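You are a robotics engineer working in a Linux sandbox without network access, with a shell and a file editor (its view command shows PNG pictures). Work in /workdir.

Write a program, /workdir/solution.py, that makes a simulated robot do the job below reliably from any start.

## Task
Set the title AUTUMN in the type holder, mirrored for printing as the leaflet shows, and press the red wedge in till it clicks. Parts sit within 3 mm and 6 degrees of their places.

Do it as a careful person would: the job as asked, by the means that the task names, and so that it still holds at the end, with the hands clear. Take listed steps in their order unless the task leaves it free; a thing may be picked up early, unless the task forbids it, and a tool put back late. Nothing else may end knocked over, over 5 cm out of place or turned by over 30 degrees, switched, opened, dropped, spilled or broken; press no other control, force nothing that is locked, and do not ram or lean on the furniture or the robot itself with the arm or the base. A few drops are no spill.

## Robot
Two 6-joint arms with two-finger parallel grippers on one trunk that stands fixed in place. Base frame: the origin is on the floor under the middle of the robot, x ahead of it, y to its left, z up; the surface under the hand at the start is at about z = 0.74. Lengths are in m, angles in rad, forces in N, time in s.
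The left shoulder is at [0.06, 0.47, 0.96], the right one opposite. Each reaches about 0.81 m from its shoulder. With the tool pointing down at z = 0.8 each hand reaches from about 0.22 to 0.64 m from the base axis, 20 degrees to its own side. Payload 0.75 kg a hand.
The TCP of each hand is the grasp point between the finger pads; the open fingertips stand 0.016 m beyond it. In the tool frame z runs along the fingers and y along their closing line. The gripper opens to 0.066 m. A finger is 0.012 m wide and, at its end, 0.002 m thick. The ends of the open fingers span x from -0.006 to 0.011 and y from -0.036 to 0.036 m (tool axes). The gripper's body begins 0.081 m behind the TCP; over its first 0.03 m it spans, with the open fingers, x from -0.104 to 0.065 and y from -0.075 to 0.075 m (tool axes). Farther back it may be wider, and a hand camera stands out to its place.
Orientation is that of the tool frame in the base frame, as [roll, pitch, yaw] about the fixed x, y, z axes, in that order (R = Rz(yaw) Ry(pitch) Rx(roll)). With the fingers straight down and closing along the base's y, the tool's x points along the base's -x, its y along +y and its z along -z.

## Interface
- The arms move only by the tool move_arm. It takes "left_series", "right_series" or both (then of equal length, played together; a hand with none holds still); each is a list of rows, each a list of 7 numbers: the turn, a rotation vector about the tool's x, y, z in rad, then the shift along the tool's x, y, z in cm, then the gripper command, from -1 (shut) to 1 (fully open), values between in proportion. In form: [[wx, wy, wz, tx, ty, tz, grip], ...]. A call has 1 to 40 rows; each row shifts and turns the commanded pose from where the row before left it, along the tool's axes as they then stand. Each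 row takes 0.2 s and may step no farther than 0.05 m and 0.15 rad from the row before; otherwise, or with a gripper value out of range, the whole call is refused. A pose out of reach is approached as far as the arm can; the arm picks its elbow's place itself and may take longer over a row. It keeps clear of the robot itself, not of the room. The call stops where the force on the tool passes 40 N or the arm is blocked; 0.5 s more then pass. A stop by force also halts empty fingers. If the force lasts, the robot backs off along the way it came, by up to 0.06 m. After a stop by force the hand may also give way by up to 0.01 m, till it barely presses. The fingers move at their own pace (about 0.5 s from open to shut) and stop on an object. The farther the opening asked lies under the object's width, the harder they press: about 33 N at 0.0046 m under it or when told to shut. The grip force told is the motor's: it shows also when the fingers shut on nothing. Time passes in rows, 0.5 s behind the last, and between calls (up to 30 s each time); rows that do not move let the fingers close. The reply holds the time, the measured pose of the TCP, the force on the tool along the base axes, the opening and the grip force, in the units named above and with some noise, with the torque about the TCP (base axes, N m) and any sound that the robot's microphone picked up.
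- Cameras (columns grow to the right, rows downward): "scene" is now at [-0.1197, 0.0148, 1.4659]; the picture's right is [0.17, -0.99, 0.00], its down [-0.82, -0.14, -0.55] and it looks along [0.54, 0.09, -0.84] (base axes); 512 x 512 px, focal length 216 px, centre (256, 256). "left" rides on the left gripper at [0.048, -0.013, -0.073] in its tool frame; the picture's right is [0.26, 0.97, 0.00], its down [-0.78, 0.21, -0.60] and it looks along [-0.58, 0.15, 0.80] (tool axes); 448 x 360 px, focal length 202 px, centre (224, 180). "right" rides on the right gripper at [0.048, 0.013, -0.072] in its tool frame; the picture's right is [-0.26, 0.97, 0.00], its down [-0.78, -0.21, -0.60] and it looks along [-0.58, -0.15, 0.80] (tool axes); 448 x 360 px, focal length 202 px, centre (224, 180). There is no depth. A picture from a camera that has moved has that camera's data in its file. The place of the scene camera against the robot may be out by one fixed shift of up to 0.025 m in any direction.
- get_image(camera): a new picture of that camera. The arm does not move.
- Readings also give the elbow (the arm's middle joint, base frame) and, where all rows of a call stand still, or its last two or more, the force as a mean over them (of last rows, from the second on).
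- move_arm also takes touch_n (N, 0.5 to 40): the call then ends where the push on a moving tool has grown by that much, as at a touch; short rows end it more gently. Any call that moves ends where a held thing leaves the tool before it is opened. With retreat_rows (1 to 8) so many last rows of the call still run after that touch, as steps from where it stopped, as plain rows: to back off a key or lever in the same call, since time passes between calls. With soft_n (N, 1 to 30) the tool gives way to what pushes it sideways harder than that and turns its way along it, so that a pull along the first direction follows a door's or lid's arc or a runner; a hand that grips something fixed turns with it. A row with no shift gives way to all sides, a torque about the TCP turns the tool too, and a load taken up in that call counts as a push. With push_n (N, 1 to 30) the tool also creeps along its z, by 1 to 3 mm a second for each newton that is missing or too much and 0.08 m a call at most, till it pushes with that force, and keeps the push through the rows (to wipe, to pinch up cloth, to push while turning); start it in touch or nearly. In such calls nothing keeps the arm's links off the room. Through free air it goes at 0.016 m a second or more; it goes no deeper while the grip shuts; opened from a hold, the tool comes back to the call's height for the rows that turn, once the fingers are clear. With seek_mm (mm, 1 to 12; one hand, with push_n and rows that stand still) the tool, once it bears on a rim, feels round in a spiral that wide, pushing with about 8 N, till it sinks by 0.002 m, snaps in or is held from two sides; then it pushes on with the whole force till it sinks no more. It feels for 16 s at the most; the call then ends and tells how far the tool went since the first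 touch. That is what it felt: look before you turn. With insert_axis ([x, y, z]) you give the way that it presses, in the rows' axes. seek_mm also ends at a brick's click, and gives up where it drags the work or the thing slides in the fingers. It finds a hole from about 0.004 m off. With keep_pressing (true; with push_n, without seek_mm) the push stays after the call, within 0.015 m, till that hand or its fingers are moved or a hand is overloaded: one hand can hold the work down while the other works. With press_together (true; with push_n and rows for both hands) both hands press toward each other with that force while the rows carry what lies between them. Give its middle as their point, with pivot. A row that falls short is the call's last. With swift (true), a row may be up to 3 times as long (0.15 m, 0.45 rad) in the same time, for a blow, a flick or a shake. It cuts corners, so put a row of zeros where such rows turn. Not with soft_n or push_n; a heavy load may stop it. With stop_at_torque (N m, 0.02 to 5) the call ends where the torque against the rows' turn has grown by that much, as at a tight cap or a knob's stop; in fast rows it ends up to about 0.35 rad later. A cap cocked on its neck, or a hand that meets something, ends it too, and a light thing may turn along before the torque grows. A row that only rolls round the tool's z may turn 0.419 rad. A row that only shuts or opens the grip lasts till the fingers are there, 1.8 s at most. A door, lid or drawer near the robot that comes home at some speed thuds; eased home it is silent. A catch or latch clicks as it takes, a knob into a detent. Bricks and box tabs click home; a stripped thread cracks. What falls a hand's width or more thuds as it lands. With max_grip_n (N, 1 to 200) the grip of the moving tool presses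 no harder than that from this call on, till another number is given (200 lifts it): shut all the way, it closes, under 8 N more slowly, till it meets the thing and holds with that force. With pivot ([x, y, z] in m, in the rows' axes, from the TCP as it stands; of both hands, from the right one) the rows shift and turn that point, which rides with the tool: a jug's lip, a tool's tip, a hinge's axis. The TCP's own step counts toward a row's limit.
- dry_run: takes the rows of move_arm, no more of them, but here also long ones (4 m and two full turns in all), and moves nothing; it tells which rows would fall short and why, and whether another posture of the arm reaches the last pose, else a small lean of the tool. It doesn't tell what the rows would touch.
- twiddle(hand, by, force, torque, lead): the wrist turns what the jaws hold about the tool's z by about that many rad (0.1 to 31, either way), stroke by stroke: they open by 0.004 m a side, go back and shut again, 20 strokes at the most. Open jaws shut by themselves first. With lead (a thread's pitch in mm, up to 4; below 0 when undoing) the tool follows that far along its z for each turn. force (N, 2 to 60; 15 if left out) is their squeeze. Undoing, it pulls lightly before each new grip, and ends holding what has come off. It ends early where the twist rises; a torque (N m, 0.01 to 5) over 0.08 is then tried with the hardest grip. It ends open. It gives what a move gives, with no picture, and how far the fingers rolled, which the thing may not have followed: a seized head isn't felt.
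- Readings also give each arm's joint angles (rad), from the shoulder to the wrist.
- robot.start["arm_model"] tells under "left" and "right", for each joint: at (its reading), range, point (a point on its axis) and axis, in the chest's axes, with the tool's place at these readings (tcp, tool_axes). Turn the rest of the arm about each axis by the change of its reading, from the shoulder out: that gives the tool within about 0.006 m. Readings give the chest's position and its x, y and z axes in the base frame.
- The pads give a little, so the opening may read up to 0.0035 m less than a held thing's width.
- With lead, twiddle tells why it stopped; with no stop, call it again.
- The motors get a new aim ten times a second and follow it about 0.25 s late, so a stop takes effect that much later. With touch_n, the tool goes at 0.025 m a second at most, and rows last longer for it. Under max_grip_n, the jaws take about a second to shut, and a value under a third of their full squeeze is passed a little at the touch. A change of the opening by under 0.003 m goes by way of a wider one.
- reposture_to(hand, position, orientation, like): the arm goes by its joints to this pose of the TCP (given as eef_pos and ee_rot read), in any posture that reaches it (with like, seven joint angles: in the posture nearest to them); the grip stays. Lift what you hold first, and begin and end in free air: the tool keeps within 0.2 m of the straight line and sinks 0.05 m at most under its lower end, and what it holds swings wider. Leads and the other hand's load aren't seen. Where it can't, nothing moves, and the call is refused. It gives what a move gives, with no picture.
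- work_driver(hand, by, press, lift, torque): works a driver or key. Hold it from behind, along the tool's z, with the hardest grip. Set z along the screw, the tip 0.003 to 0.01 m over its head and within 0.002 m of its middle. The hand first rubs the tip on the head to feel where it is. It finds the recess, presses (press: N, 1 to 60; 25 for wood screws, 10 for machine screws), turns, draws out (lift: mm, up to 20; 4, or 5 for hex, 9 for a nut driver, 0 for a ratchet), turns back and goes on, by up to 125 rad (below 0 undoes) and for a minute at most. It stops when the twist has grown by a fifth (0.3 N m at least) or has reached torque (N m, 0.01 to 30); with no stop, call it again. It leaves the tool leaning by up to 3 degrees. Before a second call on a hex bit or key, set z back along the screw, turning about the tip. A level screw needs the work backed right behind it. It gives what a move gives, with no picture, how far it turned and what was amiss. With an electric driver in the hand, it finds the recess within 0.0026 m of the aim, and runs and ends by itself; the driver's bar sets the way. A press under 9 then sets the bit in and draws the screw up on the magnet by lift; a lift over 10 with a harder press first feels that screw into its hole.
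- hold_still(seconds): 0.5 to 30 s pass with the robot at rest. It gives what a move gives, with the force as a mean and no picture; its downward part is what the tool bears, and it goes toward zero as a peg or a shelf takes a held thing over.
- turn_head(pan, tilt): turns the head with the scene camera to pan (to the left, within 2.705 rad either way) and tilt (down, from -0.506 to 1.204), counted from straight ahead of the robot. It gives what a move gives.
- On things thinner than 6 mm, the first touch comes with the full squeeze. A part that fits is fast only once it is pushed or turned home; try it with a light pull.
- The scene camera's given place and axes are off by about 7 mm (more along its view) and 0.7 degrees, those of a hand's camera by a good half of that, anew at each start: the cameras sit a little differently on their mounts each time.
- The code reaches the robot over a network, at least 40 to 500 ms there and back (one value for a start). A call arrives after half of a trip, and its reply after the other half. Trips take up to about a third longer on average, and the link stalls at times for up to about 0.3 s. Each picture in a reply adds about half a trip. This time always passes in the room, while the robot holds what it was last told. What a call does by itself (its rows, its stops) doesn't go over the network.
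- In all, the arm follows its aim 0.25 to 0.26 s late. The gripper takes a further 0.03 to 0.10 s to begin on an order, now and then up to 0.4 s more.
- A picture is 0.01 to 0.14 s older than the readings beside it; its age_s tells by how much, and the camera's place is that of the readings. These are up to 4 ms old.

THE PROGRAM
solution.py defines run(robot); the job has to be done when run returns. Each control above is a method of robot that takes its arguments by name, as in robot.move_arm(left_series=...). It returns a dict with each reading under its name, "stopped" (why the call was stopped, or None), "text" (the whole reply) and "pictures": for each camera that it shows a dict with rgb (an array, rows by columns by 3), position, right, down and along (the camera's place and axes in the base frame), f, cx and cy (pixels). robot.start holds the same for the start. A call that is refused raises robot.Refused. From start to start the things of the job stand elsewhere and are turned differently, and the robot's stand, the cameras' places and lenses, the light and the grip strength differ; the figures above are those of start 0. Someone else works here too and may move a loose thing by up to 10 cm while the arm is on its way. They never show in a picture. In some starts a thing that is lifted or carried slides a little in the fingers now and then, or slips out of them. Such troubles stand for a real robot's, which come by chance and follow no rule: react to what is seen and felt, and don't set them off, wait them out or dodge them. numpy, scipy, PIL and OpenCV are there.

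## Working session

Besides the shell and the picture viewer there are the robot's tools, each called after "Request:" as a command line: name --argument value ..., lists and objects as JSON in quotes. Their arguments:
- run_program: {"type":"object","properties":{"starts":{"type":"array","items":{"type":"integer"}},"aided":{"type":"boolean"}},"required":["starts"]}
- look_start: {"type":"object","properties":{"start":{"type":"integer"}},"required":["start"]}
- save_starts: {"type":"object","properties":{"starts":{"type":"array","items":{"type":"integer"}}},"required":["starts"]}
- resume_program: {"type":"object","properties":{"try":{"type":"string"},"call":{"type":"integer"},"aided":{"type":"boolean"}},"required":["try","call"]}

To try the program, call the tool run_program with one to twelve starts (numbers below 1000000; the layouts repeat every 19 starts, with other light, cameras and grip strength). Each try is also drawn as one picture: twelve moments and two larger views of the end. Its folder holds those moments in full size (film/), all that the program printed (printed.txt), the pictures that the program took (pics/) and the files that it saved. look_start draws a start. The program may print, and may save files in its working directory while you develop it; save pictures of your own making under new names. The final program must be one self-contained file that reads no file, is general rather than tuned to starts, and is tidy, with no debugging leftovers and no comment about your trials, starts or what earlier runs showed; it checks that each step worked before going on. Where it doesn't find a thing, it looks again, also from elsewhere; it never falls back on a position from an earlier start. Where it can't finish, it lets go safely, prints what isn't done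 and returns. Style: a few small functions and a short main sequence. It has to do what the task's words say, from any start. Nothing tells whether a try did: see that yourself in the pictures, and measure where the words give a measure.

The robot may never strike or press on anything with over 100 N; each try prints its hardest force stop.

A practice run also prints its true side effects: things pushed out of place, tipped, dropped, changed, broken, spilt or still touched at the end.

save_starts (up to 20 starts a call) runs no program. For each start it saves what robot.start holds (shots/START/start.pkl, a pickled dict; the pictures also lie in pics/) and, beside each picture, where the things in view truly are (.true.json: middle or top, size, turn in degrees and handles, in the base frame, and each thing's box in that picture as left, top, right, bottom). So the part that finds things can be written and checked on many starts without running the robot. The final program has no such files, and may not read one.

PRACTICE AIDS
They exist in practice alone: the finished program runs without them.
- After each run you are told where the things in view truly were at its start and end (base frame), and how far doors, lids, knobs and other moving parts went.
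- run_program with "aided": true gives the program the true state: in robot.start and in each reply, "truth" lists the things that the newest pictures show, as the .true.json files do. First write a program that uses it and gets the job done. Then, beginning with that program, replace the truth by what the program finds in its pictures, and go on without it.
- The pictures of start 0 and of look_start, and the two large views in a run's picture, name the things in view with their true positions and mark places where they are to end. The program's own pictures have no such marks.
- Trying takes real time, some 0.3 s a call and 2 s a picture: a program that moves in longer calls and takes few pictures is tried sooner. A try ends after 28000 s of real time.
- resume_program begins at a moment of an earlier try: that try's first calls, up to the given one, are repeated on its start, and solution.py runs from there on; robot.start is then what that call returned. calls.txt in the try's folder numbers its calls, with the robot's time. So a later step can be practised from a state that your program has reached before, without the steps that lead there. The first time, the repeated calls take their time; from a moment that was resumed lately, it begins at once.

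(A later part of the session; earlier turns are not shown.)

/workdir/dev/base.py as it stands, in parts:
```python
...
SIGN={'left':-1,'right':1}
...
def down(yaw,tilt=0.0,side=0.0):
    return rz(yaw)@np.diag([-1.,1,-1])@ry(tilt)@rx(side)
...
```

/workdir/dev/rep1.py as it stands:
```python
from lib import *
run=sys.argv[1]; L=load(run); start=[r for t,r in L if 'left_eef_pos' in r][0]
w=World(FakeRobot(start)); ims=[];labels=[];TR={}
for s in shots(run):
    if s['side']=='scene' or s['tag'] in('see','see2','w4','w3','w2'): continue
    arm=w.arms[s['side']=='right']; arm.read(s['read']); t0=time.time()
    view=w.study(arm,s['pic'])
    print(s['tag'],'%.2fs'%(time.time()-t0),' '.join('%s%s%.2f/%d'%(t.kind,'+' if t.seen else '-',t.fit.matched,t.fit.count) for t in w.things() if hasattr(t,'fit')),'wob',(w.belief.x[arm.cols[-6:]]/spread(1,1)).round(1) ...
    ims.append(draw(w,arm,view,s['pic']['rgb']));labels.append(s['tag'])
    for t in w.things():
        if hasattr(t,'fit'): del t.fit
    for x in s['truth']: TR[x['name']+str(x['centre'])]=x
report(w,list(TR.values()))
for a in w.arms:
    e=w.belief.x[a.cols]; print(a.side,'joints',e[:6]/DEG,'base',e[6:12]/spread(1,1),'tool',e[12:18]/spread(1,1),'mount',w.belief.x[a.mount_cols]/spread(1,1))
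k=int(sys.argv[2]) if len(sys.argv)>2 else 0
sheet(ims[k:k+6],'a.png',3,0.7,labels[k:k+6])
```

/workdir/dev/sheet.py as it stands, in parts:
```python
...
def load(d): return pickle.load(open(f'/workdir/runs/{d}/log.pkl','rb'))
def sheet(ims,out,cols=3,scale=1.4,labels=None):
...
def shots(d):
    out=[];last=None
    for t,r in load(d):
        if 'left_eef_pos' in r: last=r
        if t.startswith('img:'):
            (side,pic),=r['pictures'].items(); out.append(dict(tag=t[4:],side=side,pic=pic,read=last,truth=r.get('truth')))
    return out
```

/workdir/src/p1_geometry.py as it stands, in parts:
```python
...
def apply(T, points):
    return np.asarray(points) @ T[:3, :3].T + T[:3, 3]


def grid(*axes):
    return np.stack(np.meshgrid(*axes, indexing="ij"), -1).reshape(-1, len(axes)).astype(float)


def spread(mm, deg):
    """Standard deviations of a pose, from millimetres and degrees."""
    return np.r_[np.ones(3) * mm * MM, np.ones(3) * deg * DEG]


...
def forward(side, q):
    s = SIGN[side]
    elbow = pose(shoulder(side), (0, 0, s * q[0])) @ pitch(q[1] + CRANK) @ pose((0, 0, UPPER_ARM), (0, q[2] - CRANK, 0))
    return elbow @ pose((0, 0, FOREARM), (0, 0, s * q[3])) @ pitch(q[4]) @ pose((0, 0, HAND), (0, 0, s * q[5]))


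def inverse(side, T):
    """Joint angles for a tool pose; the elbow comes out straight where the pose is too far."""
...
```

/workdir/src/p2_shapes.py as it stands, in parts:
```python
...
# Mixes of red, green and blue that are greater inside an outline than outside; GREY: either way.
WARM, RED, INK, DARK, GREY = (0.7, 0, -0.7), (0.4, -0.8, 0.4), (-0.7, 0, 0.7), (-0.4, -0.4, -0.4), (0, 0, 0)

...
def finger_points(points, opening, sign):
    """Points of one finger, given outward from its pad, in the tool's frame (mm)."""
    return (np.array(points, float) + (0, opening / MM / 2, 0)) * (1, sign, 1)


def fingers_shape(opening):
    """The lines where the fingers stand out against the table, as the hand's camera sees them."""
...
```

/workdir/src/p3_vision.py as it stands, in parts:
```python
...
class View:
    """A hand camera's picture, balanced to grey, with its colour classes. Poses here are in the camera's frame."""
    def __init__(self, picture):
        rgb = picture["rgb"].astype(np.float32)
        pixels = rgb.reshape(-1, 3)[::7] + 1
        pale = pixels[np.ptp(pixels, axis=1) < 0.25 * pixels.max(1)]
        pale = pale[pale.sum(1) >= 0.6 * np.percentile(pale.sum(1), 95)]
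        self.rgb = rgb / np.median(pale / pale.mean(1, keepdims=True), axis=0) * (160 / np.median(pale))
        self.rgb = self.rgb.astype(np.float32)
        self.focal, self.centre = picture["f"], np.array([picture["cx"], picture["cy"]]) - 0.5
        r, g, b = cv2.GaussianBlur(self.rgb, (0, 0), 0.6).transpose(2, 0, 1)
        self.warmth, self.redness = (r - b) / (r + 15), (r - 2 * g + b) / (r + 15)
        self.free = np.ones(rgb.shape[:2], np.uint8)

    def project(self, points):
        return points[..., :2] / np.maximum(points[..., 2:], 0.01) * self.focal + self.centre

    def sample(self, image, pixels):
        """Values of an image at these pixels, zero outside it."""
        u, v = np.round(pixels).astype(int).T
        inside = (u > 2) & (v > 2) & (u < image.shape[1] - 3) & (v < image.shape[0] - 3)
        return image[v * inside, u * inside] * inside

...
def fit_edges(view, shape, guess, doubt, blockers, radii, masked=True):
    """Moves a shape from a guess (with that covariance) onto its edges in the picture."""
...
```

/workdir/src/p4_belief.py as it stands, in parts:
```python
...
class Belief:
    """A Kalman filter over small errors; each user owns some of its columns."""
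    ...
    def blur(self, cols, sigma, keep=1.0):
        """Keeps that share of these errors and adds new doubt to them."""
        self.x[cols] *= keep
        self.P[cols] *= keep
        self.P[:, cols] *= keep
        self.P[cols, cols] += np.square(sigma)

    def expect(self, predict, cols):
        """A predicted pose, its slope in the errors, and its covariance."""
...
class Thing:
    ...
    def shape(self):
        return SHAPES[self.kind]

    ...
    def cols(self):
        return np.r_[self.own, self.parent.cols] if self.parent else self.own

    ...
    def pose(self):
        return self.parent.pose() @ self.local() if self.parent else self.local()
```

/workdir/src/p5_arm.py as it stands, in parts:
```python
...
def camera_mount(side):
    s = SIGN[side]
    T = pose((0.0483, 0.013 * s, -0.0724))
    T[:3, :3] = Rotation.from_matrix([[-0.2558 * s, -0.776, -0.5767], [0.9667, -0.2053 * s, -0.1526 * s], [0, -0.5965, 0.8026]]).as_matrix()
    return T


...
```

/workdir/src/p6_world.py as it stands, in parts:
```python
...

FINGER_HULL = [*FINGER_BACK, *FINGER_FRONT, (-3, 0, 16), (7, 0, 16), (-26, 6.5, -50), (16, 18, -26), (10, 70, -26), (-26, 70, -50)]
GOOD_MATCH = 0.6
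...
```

View /workdir/pics/a.png

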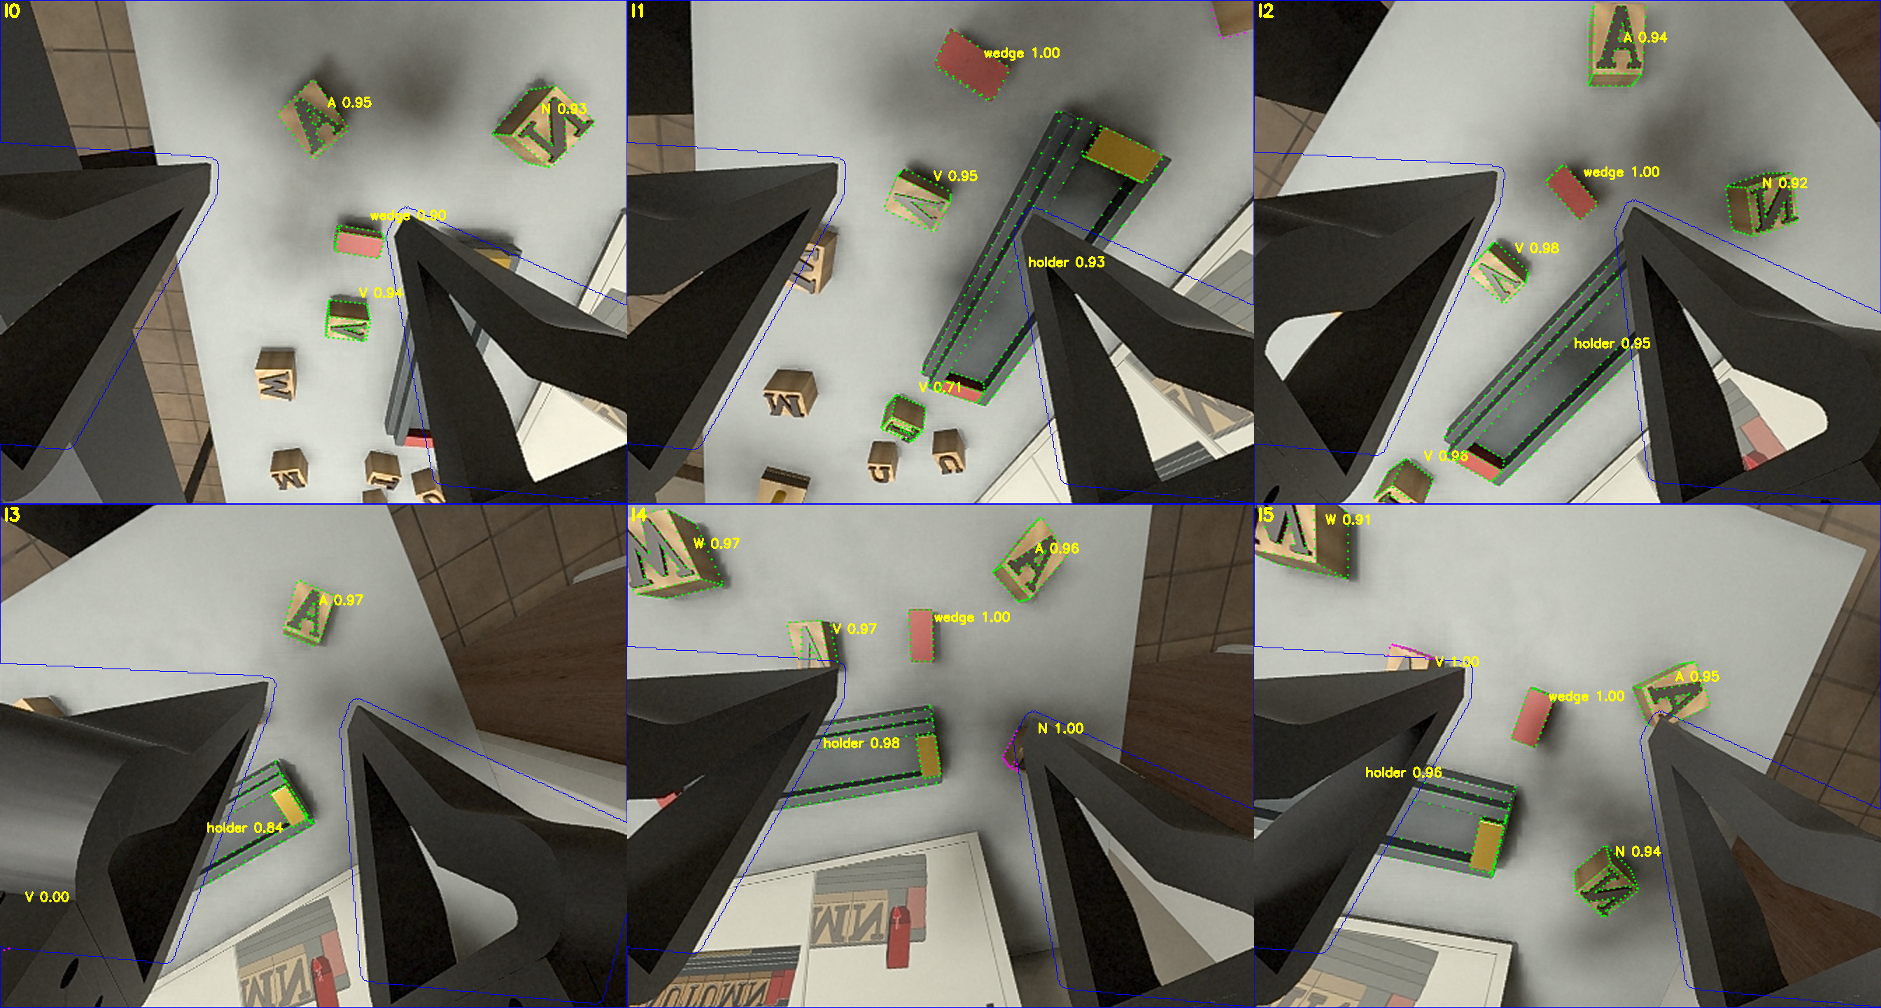

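```bash
cd /workdir/dev; sed -i 's/(-26, 6.5, -50), (16, 18, -26), (10, 70, -26), (-26, 70, -50)\]/(-31, 8, -65), (16, 18, -26), (10, 70, -26), (-31, 70, -65)]/' ../src/p6_world.py; for r in 008_start63 008_start31 008_start18 004_start12 006_start126; do echo == $r; python rep1.py $r > $r.txt; grep -c . $r.txt; grep -v wob $r.txt; done; cat 004_start12.txt 006_start126.txt | grep wob
```

```text
== 008_start63
45
   N [0.369 0.253 0.74 ] err mm [-0.6  1.5] deg 0.3 clar 1181
   A [0.34  0.198 0.74 ] err mm [-0.6 -0.1] deg 0.8 clar 1528
   V [0.381 0.144 0.74 ] err mm [-0.3 -0.6] deg 0.3 clar 1438
   wedge [0.43  0.244 0.74 ] err mm [-0.4  1. ] deg 180.0 clar 1179
   U [ 0.329 -0.003  0.74 ] err mm [ 0.2 -3.1] deg 1.0 clar 1376
   U [0.5   0.292 0.74 ] err mm [0.7 1.6] deg 0.5 clar 1058
   W [0.325 0.081 0.74 ] err mm [-0.8 -1.5] deg 0.5 clar 1402
   M [ 0.351 -0.101  0.74 ] err mm [ 0.3 -3.8] deg 0.3 clar 1423
   T [ 0.425 -0.121  0.74 ] err mm [ 1.4 -3.5] deg 0.4 clar 1293
   holder [0.457 0.021 0.74 ] err mm [ 0.2 -1.7] deg 0.6 clar 0
left joints [ 0.561 -0.042  0.322 -1.761 -0.107 -0.505] base [ 0.448 -2.31   3.31   0.031  0.022 -0.005] tool [1.552 0.014 0.979 0.175 0.004 0.885] mount [-1.228  0.849  4.582 -0.098 -0.059 -0.279]
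right joints [ 0.523  0.012  0.485 -1.332 -0.221  1.563] base [ 2.715 -2.635  2.461 -0.026 -0.015  0.01 ] tool [ 1.312  0.34   1.177 -0.029  0.104  2.687] mount [ 2.271 -1.263  5.542 -0.092 -0.195  0.371]
== 008_start31
46
   N [0.458 0.256 0.74 ] err mm [3.3 8.6] deg -0.8 clar 1184
   A [0.325 0.21  0.74 ] err mm [1.  9.8] deg -0.2 clar 1294
   V [0.382 0.103 0.74 ] err mm [1.3 8.3] deg -0.5 clar 1129
   T [0.403 0.017 0.74 ] err mm [1.2 7.2] deg -0.5 clar 1285
   W [0.326 0.041 0.74 ] err mm [0.2 8. ] deg -0.2 clar 1375
   wedge [0.339 0.288 0.74 ] err mm [ 2.7 10.4] deg -0.4 clar 1186
   wedge [0.637 0.24  0.74 ] err mm [301.2 -38.3] deg -37.1 clar 687
   U [ 0.301 -0.095  0.74 ] err mm [-1.6  6. ] deg -1.0 clar 1244
   M [ 0.45  -0.153  0.74 ] err mm [0.6 5.1] deg -0.0 clar 1013
   U [ 0.435 -0.219  0.74 ] err mm [-1.   3.8] deg 0.6 clar 999
   holder [0.483 0.105 0.74 ] err mm [2.5 7.4] deg -0.4 clar 0
left joints [-0.245  0.39  -0.775  2.562 -2.835  0.975] base [-7.894 12.119  2.412 -0.068 -0.022  0.032] tool [ 3.015 -2.354 -5.285  0.209  0.142 -0.914] mount [ 2.369 -2.748  4.018 -0.021 -1.029  0.984]
right joints [ 0.863  0.344  0.073 -3.502  0.286 -1.199] base [ 0.938  9.26   3.992 -0.09   0.025  0.011] tool [ 1.242 -0.012  0.307 -0.068 -0.017 -1.89 ] mount [-1.278 -1.263 -4.62  -0.229 -0.13  -0.146]
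== 008_start18
46
   V [ 0.374 -0.004  0.74 ] err mm [-7.2  0.7] deg -0.8 clar 1110
   U [ 0.373 -0.09   0.74 ] err mm [-8.  -0.3] deg -1.2 clar 1021
   wedge [0.306 0.057 0.74 ] err mm [-7.1  2.8] deg 179.6 clar 1367
   N [0.323 0.123 0.74 ] err mm [-7.   2.9] deg -0.1 clar 1162
   A [0.398 0.051 0.74 ] err mm [-6.5  1.2] deg -1.0 clar 1486
   W [ 0.317 -0.067  0.74 ] err mm [-8.7  0.4] deg -0.5 clar 1402
   U [ 0.288 -0.206  0.74 ] err mm [-10.5  -0.9] deg -1.6 clar 1375
   wedge [0.656 0.097 0.74 ] err mm [343.3  43. ] deg -85.0 clar 573
   T [ 0.444 -0.24   0.74 ] err mm [-9.1 -3.5] deg -0.5 clar 1352
   M [ 0.37  -0.285  0.74 ] err mm [-10.6  -3.8] deg -0.2 clar 1168
   holder [ 0.485 -0.003  0.743] err mm [-5.8 -1. ] deg -0.7 clar 0
left joints [ 0.387  0.137 -0.145 -0.067 -0.134  1.747] base [-3.779  3.978  6.313  0.026 -0.032  0.012] tool [ 3.975 -2.71  -4.489 -0.197  0.021 -3.225] mount [ 5.124 -1.91  -1.782  0.245 -0.895  0.764]
right joints [-0.548 -0.362  0.141  0.895  0.161 -0.464] base [-8.834  0.439  0.161 -0.004 -0.027 -0.031] tool [ 1.901  0.302  0.279 -0.117 -0.117 -0.181] mount [-1.969 -3.227  3.668 -0.009 -0.035  0.054]
== 004_start12
24
   V [0.393 0.103 0.74 ] err mm [11.6  7.9] deg 0.8 clar 1411
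   A [0.334 0.208 0.74 ] err mm [9.8 8.4] deg 1.0 clar 1544
   wedge [0.346 0.288 0.74 ] err mm [10.   9.6] deg 0.7 clar 1579
   W [0.338 0.039 0.74 ] err mm [11.6  5.9] deg 0.8 clar 985
   T [0.415 0.017 0.74 ] err mm [13.1  6.8] deg 1.5 clar 829
   wedge [0.698 0.126 0.74 ] err mm [ 361.7 -152.3] deg -67.5 clar 482
   U [ 0.315 -0.071  0.74 ] err mm [12.2 30.4] deg -5.5 clar 773
   holder [0.493 0.107 0.737] err mm [13.   9.3] deg 0.6 clar 0
left joints [-1.484  0.434 -0.269  3.314 -3.182 -0.125] base [-3.414  5.64   4.035 -0.069  0.028  0.02 ] tool [ 1.16  -0.432 -0.008  0.194  0.259 -0.061] mount [-1.872 -0.303 -1.946 -0.022 -0.18   0.144]
right joints [ 0.375  0.207 -0.151 -0.118 -0.075  0.026] base [ 0.107  1.141 -0.002 -0.01   0.     0.002] tool [-0.039  0.411  0.003  0.745 -0.178  0.047] mount [ 1.233  0.858  8.416  0.147 -0.435  0.728]
== 006_start126
46
   N [0.46  0.252 0.74 ] err mm [5.1 6.1] deg -0.7 clar 1480
   A [0.327 0.207 0.74 ] err mm [3.2 7. ] deg -0.2 clar 1337
   V [0.384 0.1   0.74 ] err mm [2.7 5.5] deg -0.5 clar 1581
   T [0.404 0.014 0.74 ] err mm [2.2 4.3] deg -0.7 clar 1419
   W [0.328 0.039 0.74 ] err mm [1.6 5.6] deg -0.5 clar 1310
   wedge [0.341 0.286 0.74 ] err mm [4.9 7.5] deg -0.1 clar 1600
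   U [ 0.303 -0.097  0.74 ] err mm [0.1 4.3] deg -0.7 clar 1320
   V [ 0.447 -0.15   0.74 ] err mm [  66.3 -245.1] deg 27.7 clar 965
   U [ 0.435 -0.22   0.74 ] err mm [-0.2  2.8] deg 0.4 clar 1086
   holder [0.465 0.078 0.74 ] err mm [3.1 3.7] deg -0.4 clar 0
left joints [ 0.017  0.299 -0.572  2.422 -3.179  0.247] base [-6.626 11.035  2.048 -0.085  0.041  0.026] tool [ 1.662  0.037  0.749  0.214  0.061 -0.444] mount [-1.074  1.175 -1.055 -0.374  0.24  -0.059]
right joints [ 0.767  0.236 -0.519 -3.393  0.945 -0.98 ] base [ 0.198  6.278  0.278 -0.038  0.004  0.007] tool [ 1.062  0.583  0.968  0.398  0.313 -2.063] mount [ 1.565  0.02   1.442 -0.273  0.321 -0.313]
leaflet 0.42s holder+0.95/251 wob [ 0.   0.1 -0.1  0.2 -0.  -0.1]
h1 0.34s holder+0.86/218 wob [0.1 0.3 0.5 0.1 0.1 0. ]
h2 0.62s holder+0.90/181 wob [-0.  -0.   0.6  0.1  0.2  0.1]
h3 0.07s holder+0.69/131 wob [ 0.4 -0.1  0.3  0.2  0.3  0.1]
h4 0.39s holder+0.82/112 wob [ 0.1  0.   0.3 -0.2 -0.2 -0.3]
h5 0.72s V+0.90/60 holder+0.82/212 wob [ 0.2  0.2 -0.4 -0.1 -0.3 -0.2]
h6 0.24s V+0.85/53 holder+0.92/128 wob [ 0.1  0.   0.5 -0.3  0.1  0.1]
h7 0.71s V+0.97/38 holder+0.88/191 wob [ 0.3 -0.   0.7 -0.3  0.4  0. ]
w0 0.56s A+0.87/77 wedge+1.00/31 wob [ 0.  -0.  -0.4 -0.6  0.2 -0. ]
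w1 1.36s A-0.90/20 wedge+0.88/34 wob [ 0.  -0.2 -0.6  0.2 -0.   0.1]
up 1.09s V+0.84/51 A+0.95/77 wedge+0.82/34 W+1.00/81 T+0.94/49 wedge+0.80/15 holder+0.96/182 wob [-0.1 -0.6 -1.1  0.2 -0.   0. ]
other 0.55s U+0.82/76 wob [-0.   0.1  0.   0.1 -0.   0. ]
shut 0.58s V+0.85/47 A+0.92/77 wedge+0.91/34 W+0.93/81 T+0.83/72 wedge-0.00/0 holder-0.00/0 wob [-0.1 -0.7 -1.5  0.2 -0.   0. ]
half 0.91s V+0.86/51 A+0.94/77 wedge+0.82/34 W+0.94/81 T+0.90/68 wedge+0.73/15 holder+0.98/96 wob [ 0.1 -0.8 -1.7  0.2  0.   0. ]
h1 0.34s holder+0.90/217 wob [ 0.1  0.1 -0.   0.2 -0.1 -0. ]
h2 0.81s N+0.95/86 holder-0.25/161 wob [ 0.1  0.1 -0.2  0.1 -0.1 -0. ]
h3 0.10s holder+0.85/173 wob [-0.  -0.  -0.6  0.  -0.2  0. ]
h4 0.63s holder+0.84/105 wob [ 0.1 -0.1 -1.  -0.3 -0.2 -0.2]
h4b 0.57s holder+0.78/78 wob [ 0.1 -0.1 -1.4 -0.3 -0.1 -0.2]
h5 0.43s holder+0.90/240 wob [ 0.2 -0.2 -1.  -0.4 -0.2  0.1]
h6 0.77s N+0.95/86 A+0.85/54 holder+0.86/42 wob [-0.4  0.  -0.  -0.2  0.2  0.1]
h7 0.43s N+0.90/86 A-0.00/0 V+0.96/54 holder+0.97/113 wob [ 0.2 -0.1  0.5 -0.4  0.5  0. ]
h8 0.66s N+0.80/86 A+0.93/44 V-1.00/13 T+0.97/72 W+0.97/80 holder+0.91/243 wob [ 0.4  0.1  0.1 -0.1  0.8 -0. ]
h9 0.69s N+0.92/26 A-1.00/12 V+1.00/50 T+0.88/72 holder+0.97/183 wob [ 0.1 -1.2 -0.3  0.3  0.   0.1]
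Ahi 0.33s N-0.00/0 A+0.97/65 wedge+0.76/34 holder-0.90/10 wob [ 0.4  0.4 -0.7 -0.   0.1 -0. ]
A 0.65s N-0.00/0 A+0.94/65 wedge+0.97/34 holder-0.00/0 wob [ 0.2  0.4 -0.6 -0.   0.1 -0. ]
Nhi 0.45s N+1.00/74 A+0.87/77 wedge-0.00/0 holder-0.00/0 wob [-1.3 -0.6 -0.5 -0.1 -0.3  0. ]
N 0.06s N+1.00/74 A+0.97/32 wedge-0.00/0 wob [-1.6 -0.5 -0.2 -0.1 -0.3  0. ]
Vhi 0.90s N+0.86/36 A+0.96/77 V+1.00/50 T-1.00/5 W+0.96/93 wedge+1.00/23 holder+0.91/69 wob [ 0.7 -0.  -0.7 -0.1  0.3 -0. ]
V 0.59s N+0.83/36 A+0.91/77 V+1.00/50 W+0.99/79 wedge+1.00/23 holder+0.86/49 wob [ 0.6  0.4 -0.3 -0.1  0.4 -0.1]
Whi 0.96s N-0.00/0 A+0.87/77 V-0.00/0 T+0.97/72 W+0.98/81 wedge+1.00/23 holder+1.00/30 wob [ 1.3  0.8 -0.2 -0.1  0.4  0. ]
W 0.89s N-0.00/0 A+0.86/77 V-1.00/10 T+0.96/72 W+0.98/81 wedge-1.00/7 holder-1.00/14 wob [ 1.1  1.2 -0.  -0.1  0.3  0. ]
w 0.43s N+0.93/86 A+0.96/46 V-0.00/0 T-0.00/0 W-0.00/0 wedge+0.97/31 holder+0.95/119 wob [ 0.6  0.  -0.5  0.1 -0.1  0. ]
w0 0.15s N+0.91/86 A-1.00/12 V-0.00/0 T-0.00/0 wedge+0.94/31 holder+0.89/115 wob [ 0.8 -0.  -0.3  0.1 -0.1 -0. ]
w1 0.48s N-0.00/0 A-0.92/13 wedge+1.00/34 wob [-0.2  0.5 -0.2  0.1 -0.1  0.1]
lpark 0.57s N+0.88/86 A+0.86/65 V+0.94/50 T+0.89/38 W+0.94/49 wedge+0.68/25 holder-0.00/0 wob [ 0.4  0.2 -0.6  0.1  0.   0.2]
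Uhi 0.71s U+1.00/64 wob [0. 0. 0. 0. 0. 0.]
U 0.34s U+0.99/68 wob [ 0.2 -0.2  0.1  0.   0.   0. ]
Mhi 1.30s U-0.09/44 M+0.98/86 U+0.99/76 wob [ 0.1 -0.1 -0.1  0.  -0.1  0. ]
M 0.08s U-0.00/10 M+0.99/86 U+0.96/76 wob [ 0.3 -0.2 -0.1  0.   0.   0. ]
T0hi 0.99s U-0.31/13 V+0.82/62 U-0.28/74 wob [ 0.1 -0.1 -0.4  0.  -0.1  0. ]
T0 0.86s U-0.00/0 V+0.74/62 U-0.16/74 holder-0.40/15 wob [ 0.1 -0.1 -0.5  0.  -0.1  0. ]
T 0.50s T+0.96/69 W+0.99/93 U-0.00/0 V+0.69/62 U+0.70/74 holder-0.31/83 wob [ 0.7  0.4  0.3 -0.5 -0.2 -0.2]
T2 0.09s V+0.94/62 T+0.90/72 V-0.00/0 holder+0.94/110 wob [ 0.1  0.   0.1 -0.  -0.1 -0.1]
rpark 0.50s U+0.89/76 V-0.00/0 U+1.00/36 holder-0.00/0 wob [ 0.1 -0.2 -0.3 -0.   0.1 -0.1]
shut 0.17s N+0.86/86 A-1.00/9 V-0.00/0 T-0.00/0 wedge-0.31/16 holder+0.94/35 wob [ 0.4  0.1 -0.2 -0.1 -0.1  0. ]
show 0.25s N+0.75/53 A-0.00/0 V+0.84/37 T-0.15/33 W+0.87/70 wedge-0.00/0 U+1.00/35 V+0.69/62 U+0.86/37 holder+0.99/143 wob [ 0.8 -0.4 -0.1  0.1  0.2  0.1]
show2 0.29s V+0.92/62 T+0.85/72 W+0.98/93 U+0.84/76 V-0.00/47 U-0.00/0 holder+0.95/174 wob [-0.5 -0.8 -0.8  0.2 -0.2  0.1]
```

```bash
cd /workdir/dev; cat > t2.py <<'E'
from lib import *
ims=[]
for run,side in (('008_start31','left'),('008_start18','left')):
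    S=[s for s in shots(run) if s['side']==side]
    for k,s in enumerate(S[:8]):
        view=View(s['pic']); op=s['read'][side+'_grip_width']; sh=fingers_shape(op); g=inv(camera_mount(side))
        b=Belief(); c=b.add(spread(3.5,0.5)); _,_,doubt=b.expect(lambda:inv(camera_mount(side)@pose(b.x[:3],b.x[3:])),c)
        f=fit_edges(view,sh,g,doubt,[],(14,10,6,3,2,2))
        print(run,k,op,'%.2f'%f.matched,f.count,(gap(camera_mount(side),inv(f.pose))/spread(1,1)).round(1))
        if k<3:
            o=cv2.resize((255*(s['pic']['rgb']/255.)**0.6).astype(np.uint8),None,fx=2,fy=2)
            for T,col in((g,(255,0,0)),(f.pose,(0,255,0))):
                for p in view.project(apply(T,sh.edges[:,:2].mean(1))): cv2.circle(o,tuple(int(x) for x in (p+.5)*2),2,col,-1)
            ims.append(o)
sheet(ims,'a.png',3,0.7)
E
python t2.py
```

```text
008_start31 0 0.066 0.95 44 [ 2.2 -2.8  4.3 -0.  -0.7  0.9]
008_start31 1 0.066 0.89 44 [ 2.1 -2.8  4.3  0.  -0.7  0.9]
008_start31 2 0.046 0.95 44 [ 1.2 -2.7  3.6 -0.  -0.6  0.8]
008_start31 3 0.0299 0.84 44 [ 0.1 -2.5  3.   0.  -0.3  0.5]
008_start31 4 0.066 1.00 44 [-1.2 -1.2 -2.9 -0.  -0.  -0.1]
008_start31 5 0.066 0.93 44 [-1.1 -0.9 -3.2 -0.  -0.   0.1]
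008_start31 6 0.046 0.66 44 [ 0.8 -2.4  3.2 -0.  -0.4  0.5]
008_start31 7 0.0299 0.95 44 [-1.1 -1.2 -2.5  0.1 -0.1 -0. ]
008_start18 0 0.066 0.95 44 [ 4.7 -2.3 -1.4  0.1 -0.5  0.7]
008_start18 1 0.066 0.93 44 [ 4.6 -2.2 -1.6  0.1 -0.4  0.7]
008_start18 2 0.046 0.84 44 [-0.8 -3.4  4.1  0.3 -0.  -0.3]
008_start18 3 0.03 0.95 44 [ 1.6 -0.6 -8.9  0.2  0.1 -0.2]
008_start18 4 0.066 0.82 44 [-1.1 -2.7  1.5  0.3 -0.2 -0.2]
008_start18 5 0.066 0.75 44 [-1.1 -2.8  1.4  0.2 -0.2 -0.1]
008_start18 6 0.046 0.89 44 [ 1.5 -0.4 -9.3  0.1  0.1 -0.3]
008_start18 7 0.03 0.82 44 [ 1.5 -0.6 -8.7  0.2  0.1 -0.2]
```

View /workdir/pics/a.png

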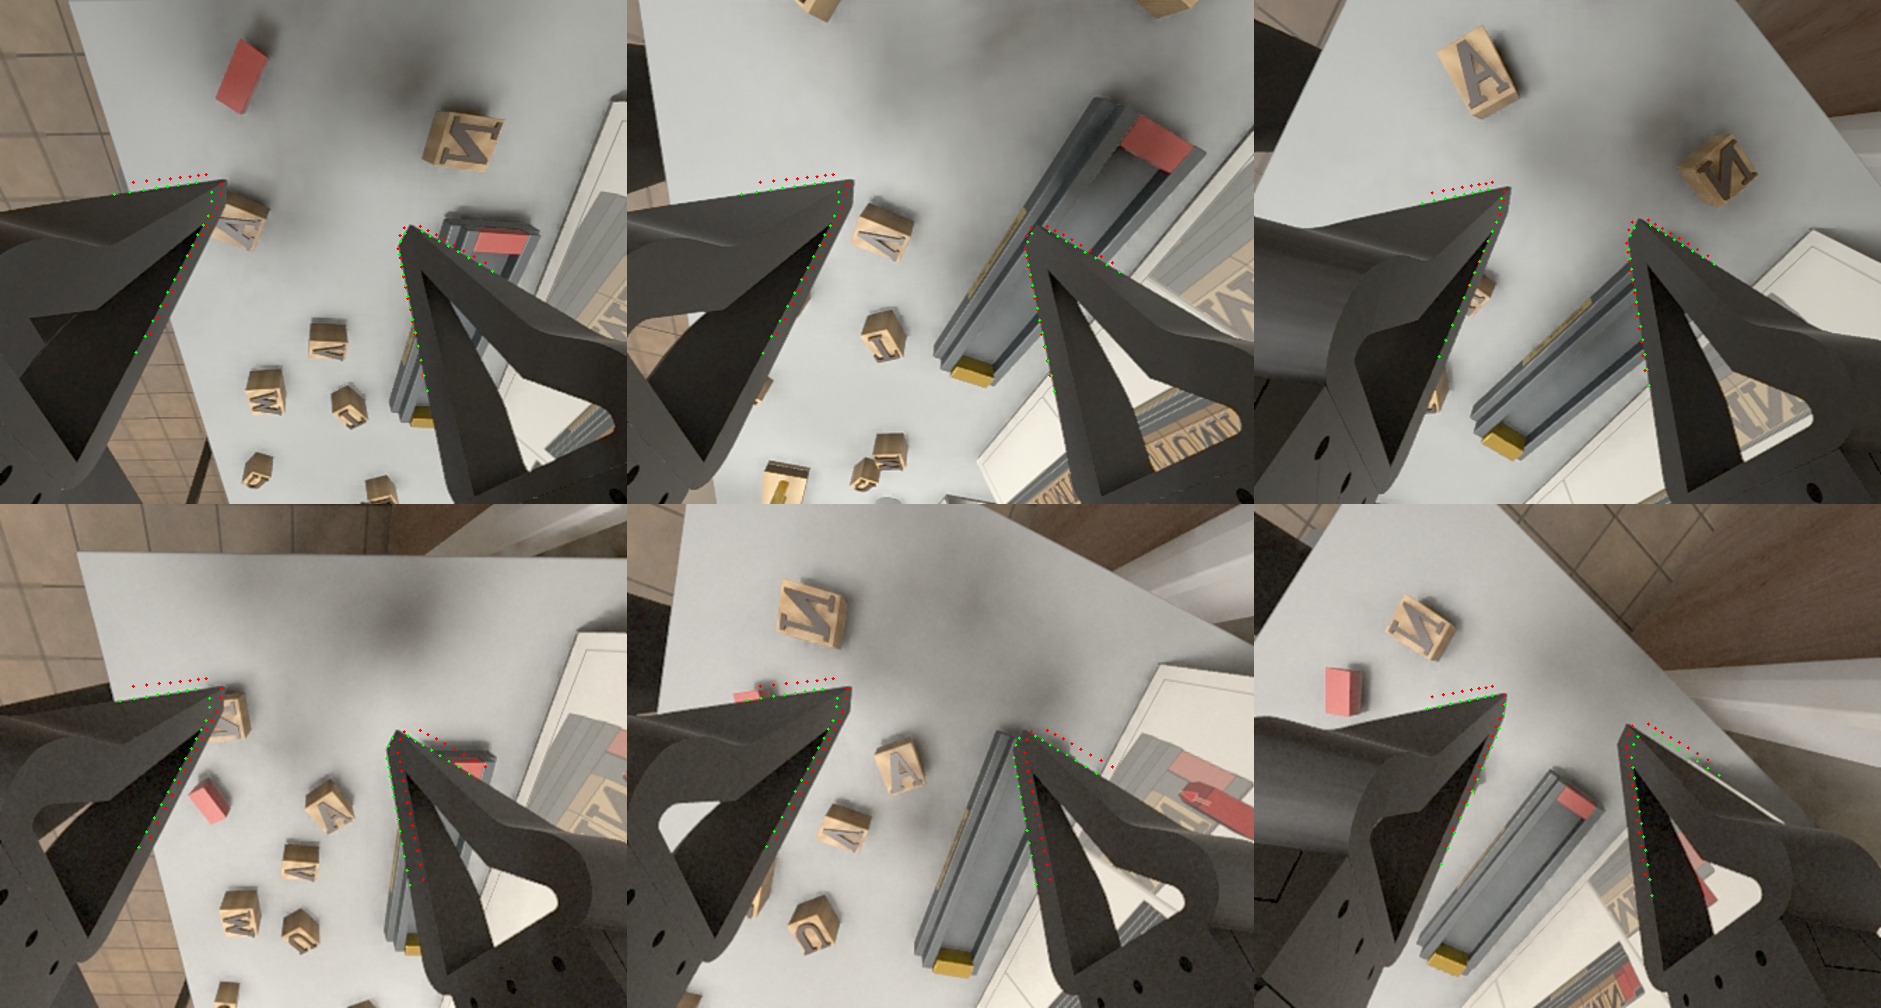

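```bash
cd /workdir/src
sed -i 's/(-0.4, -0.4, -0.4), (0, 0, 0)/(-0.08, -0.08, -0.08), (0, 0, 0)/' p2_shapes.py
cat > p5_arm.py <<'E'
# ---------------------------------------------------------------- an arm

class Setback(Exception):
    """A step didn't work: look again and begin it anew."""


WOBBLE = spread(0.7, 0.3)
JOINT_RANGE = np.array([(-1.2, 2.4), (-1.5, 1.19), (0.35, 2.9), (-2.95, 2.95), (0.3, 2.1), (-2.95, 2.95)])


def camera_mount(side):
    s = SIGN[side]
    T = pose((0.0483, 0.013 * s, -0.0724))
    T[:3, :3] = Rotation.from_matrix([[-0.2558 * s, -0.776, -0.5767], [0.9667, -0.2053 * s, -0.1526 * s], [0, -0.5965, 0.8026]]).as_matrix()
    return T


class Arm:
    """q holds the motors' angles and aim their command, which friction makes them trail by `lead`."""

    def __init__(self, robot, side, belief):
        self.robot, self.side, self.belief = robot, side, belief
        self.cols = belief.add(np.r_[np.array([0.8, 0.6, 0.7, 2.8, 2.3, 2.3]) * DEG, spread(4, 0.1), spread(1.3, 0.3), WOBBLE])
        self.mount_cols = belief.add(spread((2, 2, 5), 0.4))
        self.nominal_mount = camera_mount(side)
        self.q = None
        self.read(robot.start)
        self.aim, self.heading, self.grip = self.q.copy(), np.zeros(6), 1.0
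        self.lead = {1: np.array([4, 4, 12, 5, 2, 11]) / 1000, -1: np.array([-4, -24, -4, -5, -7, -11]) / 1000}

    def read(self, reply):
        """Takes the motors' angles and the opening from a reply."""
        T = pose(reply[self.side + "_eef_pos"], Rotation.from_euler("xyz", reply[self.side + "_ee_rot"]).as_rotvec())
        q = inverse(self.side, T)
        if self.q is not None:
            keep = np.exp(-norm(q - self.q) / 0.7)
            self.belief.blur(self.cols[-6:], WOBBLE * np.sqrt(1 - keep ** 2) + spread(0.05, 0.02), keep)
        self.q, self.opening, self.reply = q, reply[self.side + "_grip_width"], reply

    def pose(self, q=None):
        """Where the tool truly is at these motor angles."""
        e = self.belief.x[self.cols]
        tool = forward(self.side, (self.q if q is None else q) + e[:6])
        return pose(e[6:9], e[9:12]) @ tool @ pose(e[12:15] + e[18:21], e[15:18] + e[21:24])

    def angles(self, T):
        """The motor angles that truly bring the tool to a pose."""
        e = self.belief.x[self.cols]
        return inverse(self.side, inv(pose(e[6:9], e[9:12])) @ T @ inv(pose(e[12:15] + e[18:21], e[15:18] + e[21:24]))) - e[:6]

    def reserve(self, T):
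        """How far the joints stay from their limits at a pose; below zero it is out of reach."""
        q = self.angles(T)
        return min((q - JOINT_RANGE[:, 0]).min(), (JOINT_RANGE[:, 1] - q).min())

    def mount(self):
        e = self.belief.x[self.mount_cols]
        return self.nominal_mount @ pose(e[:3], e[3:])

    def camera(self, q=None):
        return self.pose(q) @ self.mount()

    def send(self, aims, pace=0.03):
        """Leads the command through these joint angles, at most `pace` metres a row."""
        rows, T = [], forward(self.side, self.aim)
        for aim in aims:
            count = max(norm(gap(T, forward(self.side, aim))[:3]) / pace, np.abs(aim - self.aim).sum() / 0.14)
            for q in np.linspace(self.aim, aim, int(count) + 2)[1:]:
                change = gap(T, forward(self.side, q))
                rows.append([*change[3:].tolist(), *(100 * change[:3]).tolist(), self.grip])
                T = forward(self.side, q)
            self.aim = aim
        rows.append([0] * 6 + [self.grip])
        for first in range(0, len(rows), 40):
            self.read(self.robot.move_arm(**{self.side + "_series": rows[first:first + 40]}))
            if self.reply["stopped"] or "out of reach" in self.reply["text"]:
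                self.aim, self.heading = self.q.copy(), np.zeros(6)
                raise Setback(f"the {self.side} arm was stopped: {self.reply['stopped'] or 'out of reach'}")

    def follow(self, path, pace=0.03):
        """Moves through these motor angles, taking up each joint's friction as it turns round."""
        aims, aim, before = [], self.aim, self.q
        for start, end in zip([self.q] + path, path):
            heading = np.where(np.abs(end - start) > 2e-4, np.sign(end - start), self.heading)
            lead = np.where(heading > 0, self.lead[1], self.lead[-1])
            aim = np.where(heading == self.heading, aim, start + lead)
            aims += [aim] * bool(np.abs(aim - (aims or [self.aim])[-1]).max() > 0.006) + [aim + end - start]
            aim, before, self.heading = aims[-1], start, heading
        self.send(aims, pace)
        for way, lead in self.lead.items():
            slid = (self.heading == way) & ((self.q - before) * way > 0.002) & (np.abs(path[-1] - self.q) < 0.012)
            lead[slid] += 0.6 * (self.aim - self.q - lead)[slid]

    def settle(self, target, tolerance=0.3 * MM, tries=5):
        """Creeps up on a pose. The stiff wrist is left alone where it is nearly right."""
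        for _ in range(tries):
            T, change = self.pose(), self.angles(target) - self.q
            change[3:][np.abs(change[3:]) < 0.006] = 0
            if norm(gap(T, target)[:3]) < tolerance and not change[3:].any():
                return
            reached = self.pose(self.q + change)
            slope = np.array([gap(reached, self.pose(self.q + change + step))[:3] for step in np.eye(6)[:3] * 1e-3]).T / 1e-3
            change[:3] += np.linalg.solve(slope, gap(reached, target)[:3])
            self.follow([self.q + change], pace=0.006)

    def set_opening(self, opening):
        self.grip = float(np.clip(opening / 0.033 - 1, -1, 1))
        self.send([])


E
cat > p7_room.py <<'E'
# ---------------------------------------------------------------- free space

MAP_CORNER, MAP_SIZE = np.array([0.0, -0.7]), (1400, 800)    # cells of 1 mm; rows run along y
CLUTTER_HEIGHT, LEAFLET_SLOPE, LEAFLET_HEIGHT = 0.075, np.tan(26 * DEG), 0.28


def cells(points):
    """Column and row on the table's map."""
    return np.clip(np.round((points[..., :2] - MAP_CORNER) / MM).astype(np.int32), 0, np.array(MAP_SIZE[::-1]) - 1)


def at(table_map, points):
    column, row = cells(np.asarray(points)).T
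    return table_map[row, column]


def onto_table(view, camera, image):
    """An image laid onto the table's map; zero where the camera doesn't see the table."""
    to_camera = inv(camera) @ np.array([[MM, 0, MAP_CORNER[0]], [0, MM, MAP_CORNER[1]], [0, 0, TABLE], [0, 0, 1]])
    lens = np.array([[view.focal, 0, view.centre[0]], [0, view.focal, view.centre[1]], [0, 0, 1]])
    laid = cv2.warpPerspective(image.astype(np.float32), lens @ to_camera[:3], MAP_SIZE[::-1], flags=cv2.WARP_INVERSE_MAP | cv2.INTER_LINEAR)
    depth = to_camera[2, 0] * np.arange(MAP_SIZE[1]) + to_camera[2, 1] * np.arange(MAP_SIZE[0])[:, None] + to_camera[2, 2]
    return laid * ((depth > 0.03) & (depth < 0.5))


def find_leaflet(shots, holder):
    """The line behind the holder where the grey table turns to cream paper: its x at y = 0 and its slant."""
    lines, ys = grid(holder[0] + np.arange(30, 260, 2) * MM, np.arange(-0.1, 0.11, 0.02)), holder[1] + np.linspace(-0.14, 0.14, 29)
    merit = np.zeros(len(lines))
    for view, camera in shots:
        sides = []
        for offset in (-5 * MM, 5 * MM):
            xs = lines[:, :1] + lines[:, 1:] * (ys - holder[1]) + offset
            pixels = view.project(apply(inv(camera), np.c_[xs.ravel(), np.tile(ys, len(lines)), np.full(xs.size, TABLE)]))
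            sides.append((view.sample(view.warmth, pixels), view.sample(view.bare, pixels) > 0))
        rise = np.clip(sides[1][0] - sides[0][0], -0.06, 0.06) * sides[0][1] * sides[1][1]
        merit += rise.reshape(len(lines), -1).sum(1)
    x, slant = lines[merit.argmax()]
    return x - slant * holder[1], slant


def leaflet_heights(foot, slant):
    x, y = np.meshgrid(MAP_CORNER[0] + np.arange(MAP_SIZE[1]) * MM, MAP_CORNER[1] + np.arange(MAP_SIZE[0]) * MM)
    return np.clip((x - foot - slant * y + 5 * MM) / LEAFLET_SLOPE, 0, LEAFLET_HEIGHT).astype(np.float32)


def map_table(shots, things):
    """Where something unknown stands on the table, and where there is room to put a part down."""
    known, bare, roomy = np.zeros((3, *MAP_SIZE), np.uint8)
    for thing in things:
        draw_thing(known, thing, 1, 8)
    for view, camera in shots:
        laid = (onto_table(view, camera, view.bare) > 0.5).astype(np.uint8) | known
        bare |= laid
        roomy |= cv2.distanceTransform(laid, cv2.DIST_L2, 3) > 24
    table = cv2.fillConvexPoly(np.zeros_like(bare), cv2.convexHull(cv2.findNonZero(roomy)), 1)
    clutter = cv2.morphologyEx(table & ~bare, cv2.MORPH_OPEN, np.ones((13, 13)))
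    return cv2.dilate(clutter, np.ones((17, 17))), roomy


def draw_thing(table_map, thing, value, margin):
    hull = cv2.convexHull(cells(apply(thing.pose(), thing.shape.corners)))
    cv2.fillConvexPoly(table_map, hull, value)
    cv2.polylines(table_map, [hull], True, value, 2 * margin)


FINGER_SECTIONS = [(16, -3.5, 7.5, 3), (8, -6, 9, 6.5), (0, -9, 11, 10), (-12, -13, 13, 15), (-30, -19, 17, 25), (-55, -28, 24, 40)]
FINGER = np.vstack([grid(np.linspace(back, front, 4), (0, thick), [z]) for z, back, front, thick in FINGER_SECTIONS])
HAND_BODY = MM * np.vstack([grid((-30, 0, 30), np.linspace(-75, 75, 9), (-81, -111)),      # the fingers' rail
                            grid((45, 68), (-30, 0, 30), (-70, -111)),                     # the camera
                            grid([-104], (-24, 0, 24), (-92, -115)), grid([-65], (-24, 0, 24), [-81]),
                            grid((-40, 40), (-45, 45), (-150, -200, -240))])               # the wrist


def hand_points(opening, tips=True):
    """Points on the hand's outside, in the tool's frame."""
    finger = FINGER if tips else FINGER[FINGER[:, 2] < -20]
    return np.vstack([HAND_BODY] + [finger_points(finger, opening, s) * MM for s in (-1, 1)])


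def clearance(heights, T, points):
    """How high these points of the tool stay over whatever is under them."""
    points = apply(T, points)
    return (points[:, 2] - TABLE - at(heights, points)).min()


E
python - <<'E'
import re
s=open('p3_vision.py').read()
s=s.replace("""        self.free = np.ones(rgb.shape[:2], np.uint8)
""","""        self.free = np.ones(rgb.shape[:2], np.uint8)
        relief = cv2.morphologyEx(g, cv2.MORPH_GRADIENT, np.ones((3, 3)))
        self.plain = (self.warmth < 0.16) & (g > 75) & (relief < 16)

    @property
    def bare(self):
        \"\"\"The pixels that show an even, pale surface.\"\"\"
        return self.plain * self.free
""")
open('p3_vision.py','w').write(s)
E
cat > ../dev/t3.py <<'E'
from lib import *
import json
# leaflet foot against the parts, in each layout
for st in range(19):
    T=json.load(open(glob.glob(f'/workdir/shots/{st}/pics/*scene.true.json')[0]))
    T=T if isinstance(T,list) else list(T.values())[0]
    lf=[t for t in T if 'leaflet' in t['name']]; h=[t for t in T if t['name']=='type holder'][0]
    ps=[t for t in T if 'block' in t['name'] or 'wedge' in t['name']]
    print(st,'holder',h['centre'][:2],h['yaw'],'maxx',max(p['centre'][0] for p in ps),[(l['name'],round(l['centre'][0]-l['size'][1]/2,3),l['centre'][1],l['yaw']) for l in lf], [(t['name'],t['centre'][:2]) for t in T if t['name'] in('tealight','pillar rack')])
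E
cd ../dev; python t3.py; python t2.py
```

```text
008_start31 0 0.066 0.95 44 [-1.2 -1.2 -2.9 -0.  -0.1 -0.1]
008_start31 1 0.066 0.91 44 [-1.3 -1.1 -3.  -0.   0.   0. ]
008_start31 2 0.046 0.91 44 [-1.2 -1.2 -2.8  0.  -0.1 -0. ]
008_start31 3 0.0299 0.93 44 [-1.2 -1.2 -2.3  0.1 -0.1  0. ]
008_start31 4 0.066 0.84 44 [-1.3 -1.2 -2.9 -0.   0.  -0.1]
008_start31 5 0.066 0.89 44 [-1.2 -0.9 -3.2  0.  -0.   0. ]
008_start31 6 0.046 0.77 44 [-1.3 -1.1 -2.7  0.  -0.  -0.1]
008_start31 7 0.0299 0.95 44 [-1.1 -1.2 -2.5  0.1 -0.1  0. ]
008_start18 0 0.066 0.93 44 [ 1.4 -0.6 -9.2  0.1  0.1 -0.3]
008_start18 1 0.066 0.95 44 [ 1.5 -0.5 -9.2  0.1  0.1 -0.3]
008_start18 2 0.046 1.00 44 [ 1.5 -0.5 -9.1  0.2  0.1 -0.3]
008_start18 3 0.03 0.93 44 [ 1.6 -0.7 -8.6  0.2  0.1 -0.2]
008_start18 4 0.066 1.00 44 [ 1.5 -0.5 -9.2  0.1  0.1 -0.3]
008_start18 5 0.066 0.89 44 [ 1.4 -0.6 -9.3  0.1  0.2 -0.3]
008_start18 6 0.046 0.89 44 [ 1.5 -0.8 -9.   0.   0.1 -0.2]
008_start18 7 0.03 0.82 44 [ 1.5 -0.7 -8.4  0.2  0.1 -0.2]Traceback (most recent call last):
  File "/workdir/dev/t3.py", line 7, in <module>
    lf=[t for t in T if 'leaflet' in t['name']]; h=[t for t in T if t['name']=='type holder'][0]
                   ^
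TypeError: 'float' object is not iterable
```

```bash
cd /workdir/dev; head -c 600 ../shots/0/pics/*scene.true.json; echo; sed -i "s/T=T if isinstance(T,list) else list(T.values())\[0\]/T=[v for v in T.values() if isinstance(v,list) and v and isinstance(v[0],dict)][0]/" t3.py; python t3.py
```

```text
{"time_s": 0.0, "things": [{"name": "type holder", "centre": [0.494, -0.007, 0.753], "size": [0.194, 0.06, 0.027], "yaw": -90.0, "tilt": 0, "foot_top_z": [0.74, 0.767], "box": [263, 216, 309, 233]}, {"name": "letter-a type block", "centre": [0.45, 0.27, 0.752], "size": [0.025, 0.03, 0.023], "yaw": 141.0, "tilt": 0, "foot_top_z": [0.74, 0.763], "box": [217, 220, 226, 229]}, {"name": "letter-u type block", "centre": [0.356, -0.21, 0.752], "size": [0.023, 0.03, 0.023], "yaw": -26.0, "tilt": 0, "foot_top_z": [0.74, 0.763], "box": [330, 252, 340, 262]}, {"name": "letter-t type block", "centre": [0.
0 holder [0.494, -0.007] -90.0 maxx 0.486 [] [('pillar rack', [0.346, -0.35]), ('tealight', [0.486, -0.325])]
1 holder [0.408, -0.037] 89.0 maxx 0.435 [('type leaflet', 0.5, -0.126, -89.0)] [('tealight', [0.436, -0.425]), ('pillar rack', [0.296, -0.45])]
2 holder [0.534, -0.026] -95.0 maxx 0.504 [] [('pillar rack', [0.396, -0.4]), ('tealight', [0.536, -0.375])]
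3 holder [0.481, -0.049] -86.0 maxx 0.5 [('type leaflet', 0.547, -0.055, -88.0)] [('tealight', [0.486, -0.425]), ('pillar rack', [0.346, -0.45])]
4 holder [0.488, 0.013] -92.0 maxx 0.47 [] [('pillar rack', [0.346, -0.35]), ('tealight', [0.486, -0.325])]
5 holder [0.523, 0.05] -91.0 maxx 0.547 [] [('pillar rack', [0.396, -0.4]), ('tealight', [0.536, -0.375])]
6 holder [0.444, 0.094] -88.0 maxx 0.499 [('type leaflet', 0.53, 0.046, -90.0)] [('pillar rack', [0.346, -0.3])]
7 holder [0.477, 0.039] -103.0 maxx 0.474 [] [('tealight', [0.486, -0.325]), ('pillar rack', [0.346, -0.35])]
8 holder [0.479, -0.117] -99.0 maxx 0.462 [('type leaflet', 0.548, -0.095, -90.0)] [('tealight', [0.486, -0.475]), ('pillar rack', [0.346, -0.5])]
9 holder [0.476, 0.064] -75.0 maxx 0.461 [('type leaflet', 0.548, 0.055, -90.0)] [('pillar rack', [0.346, -0.35])]
10 holder [0.511, -0.025] -89.0 maxx 0.535 [] [('pillar rack', [0.396, -0.35])]
11 holder [0.519, 0.04] -81.0 maxx 0.506 [('type leaflet', 0.594, 0.024, -92.0)] [('pillar rack', [0.396, -0.4])]
12 holder [0.48, 0.098] -95.0 maxx 0.455 [('type leaflet', 0.542, 0.057, -89.0)] [('pillar rack', [0.346, -0.35])]
13 holder [0.475, -0.003] 72.0 maxx 0.45 [('type leaflet', 0.548, -0.045, -90.0)] [('tealight', [0.486, -0.425]), ('pillar rack', [0.346, -0.45])]
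14 holder [0.518, 0.031] 75.0 maxx 0.505 [] [('pillar rack', [0.396, -0.4]), ('tealight', [0.536, -0.375])]
15 holder [0.54, -0.118] -89.0 maxx 0.553 [('type leaflet', 0.596, -0.107, -91.0)] [('pillar rack', [0.396, -0.5]), ('tealight', [0.536, -0.475])]
16 holder [0.507, 0.046] -82.0 maxx 0.546 [('type leaflet', 0.595, -0.009, -88.0)] [('pillar rack', [0.396, -0.4]), ('tealight', [0.536, -0.375])]
17 holder [0.539, -0.045] -94.0 maxx 0.553 [] []
18 holder [0.491, -0.002] -89.0 maxx 0.453 [('type leaflet', 0.547, -0.038, -92.0)] [('pillar rack', [0.346, -0.45]), ('tealight', [0.486, -0.425])]
```

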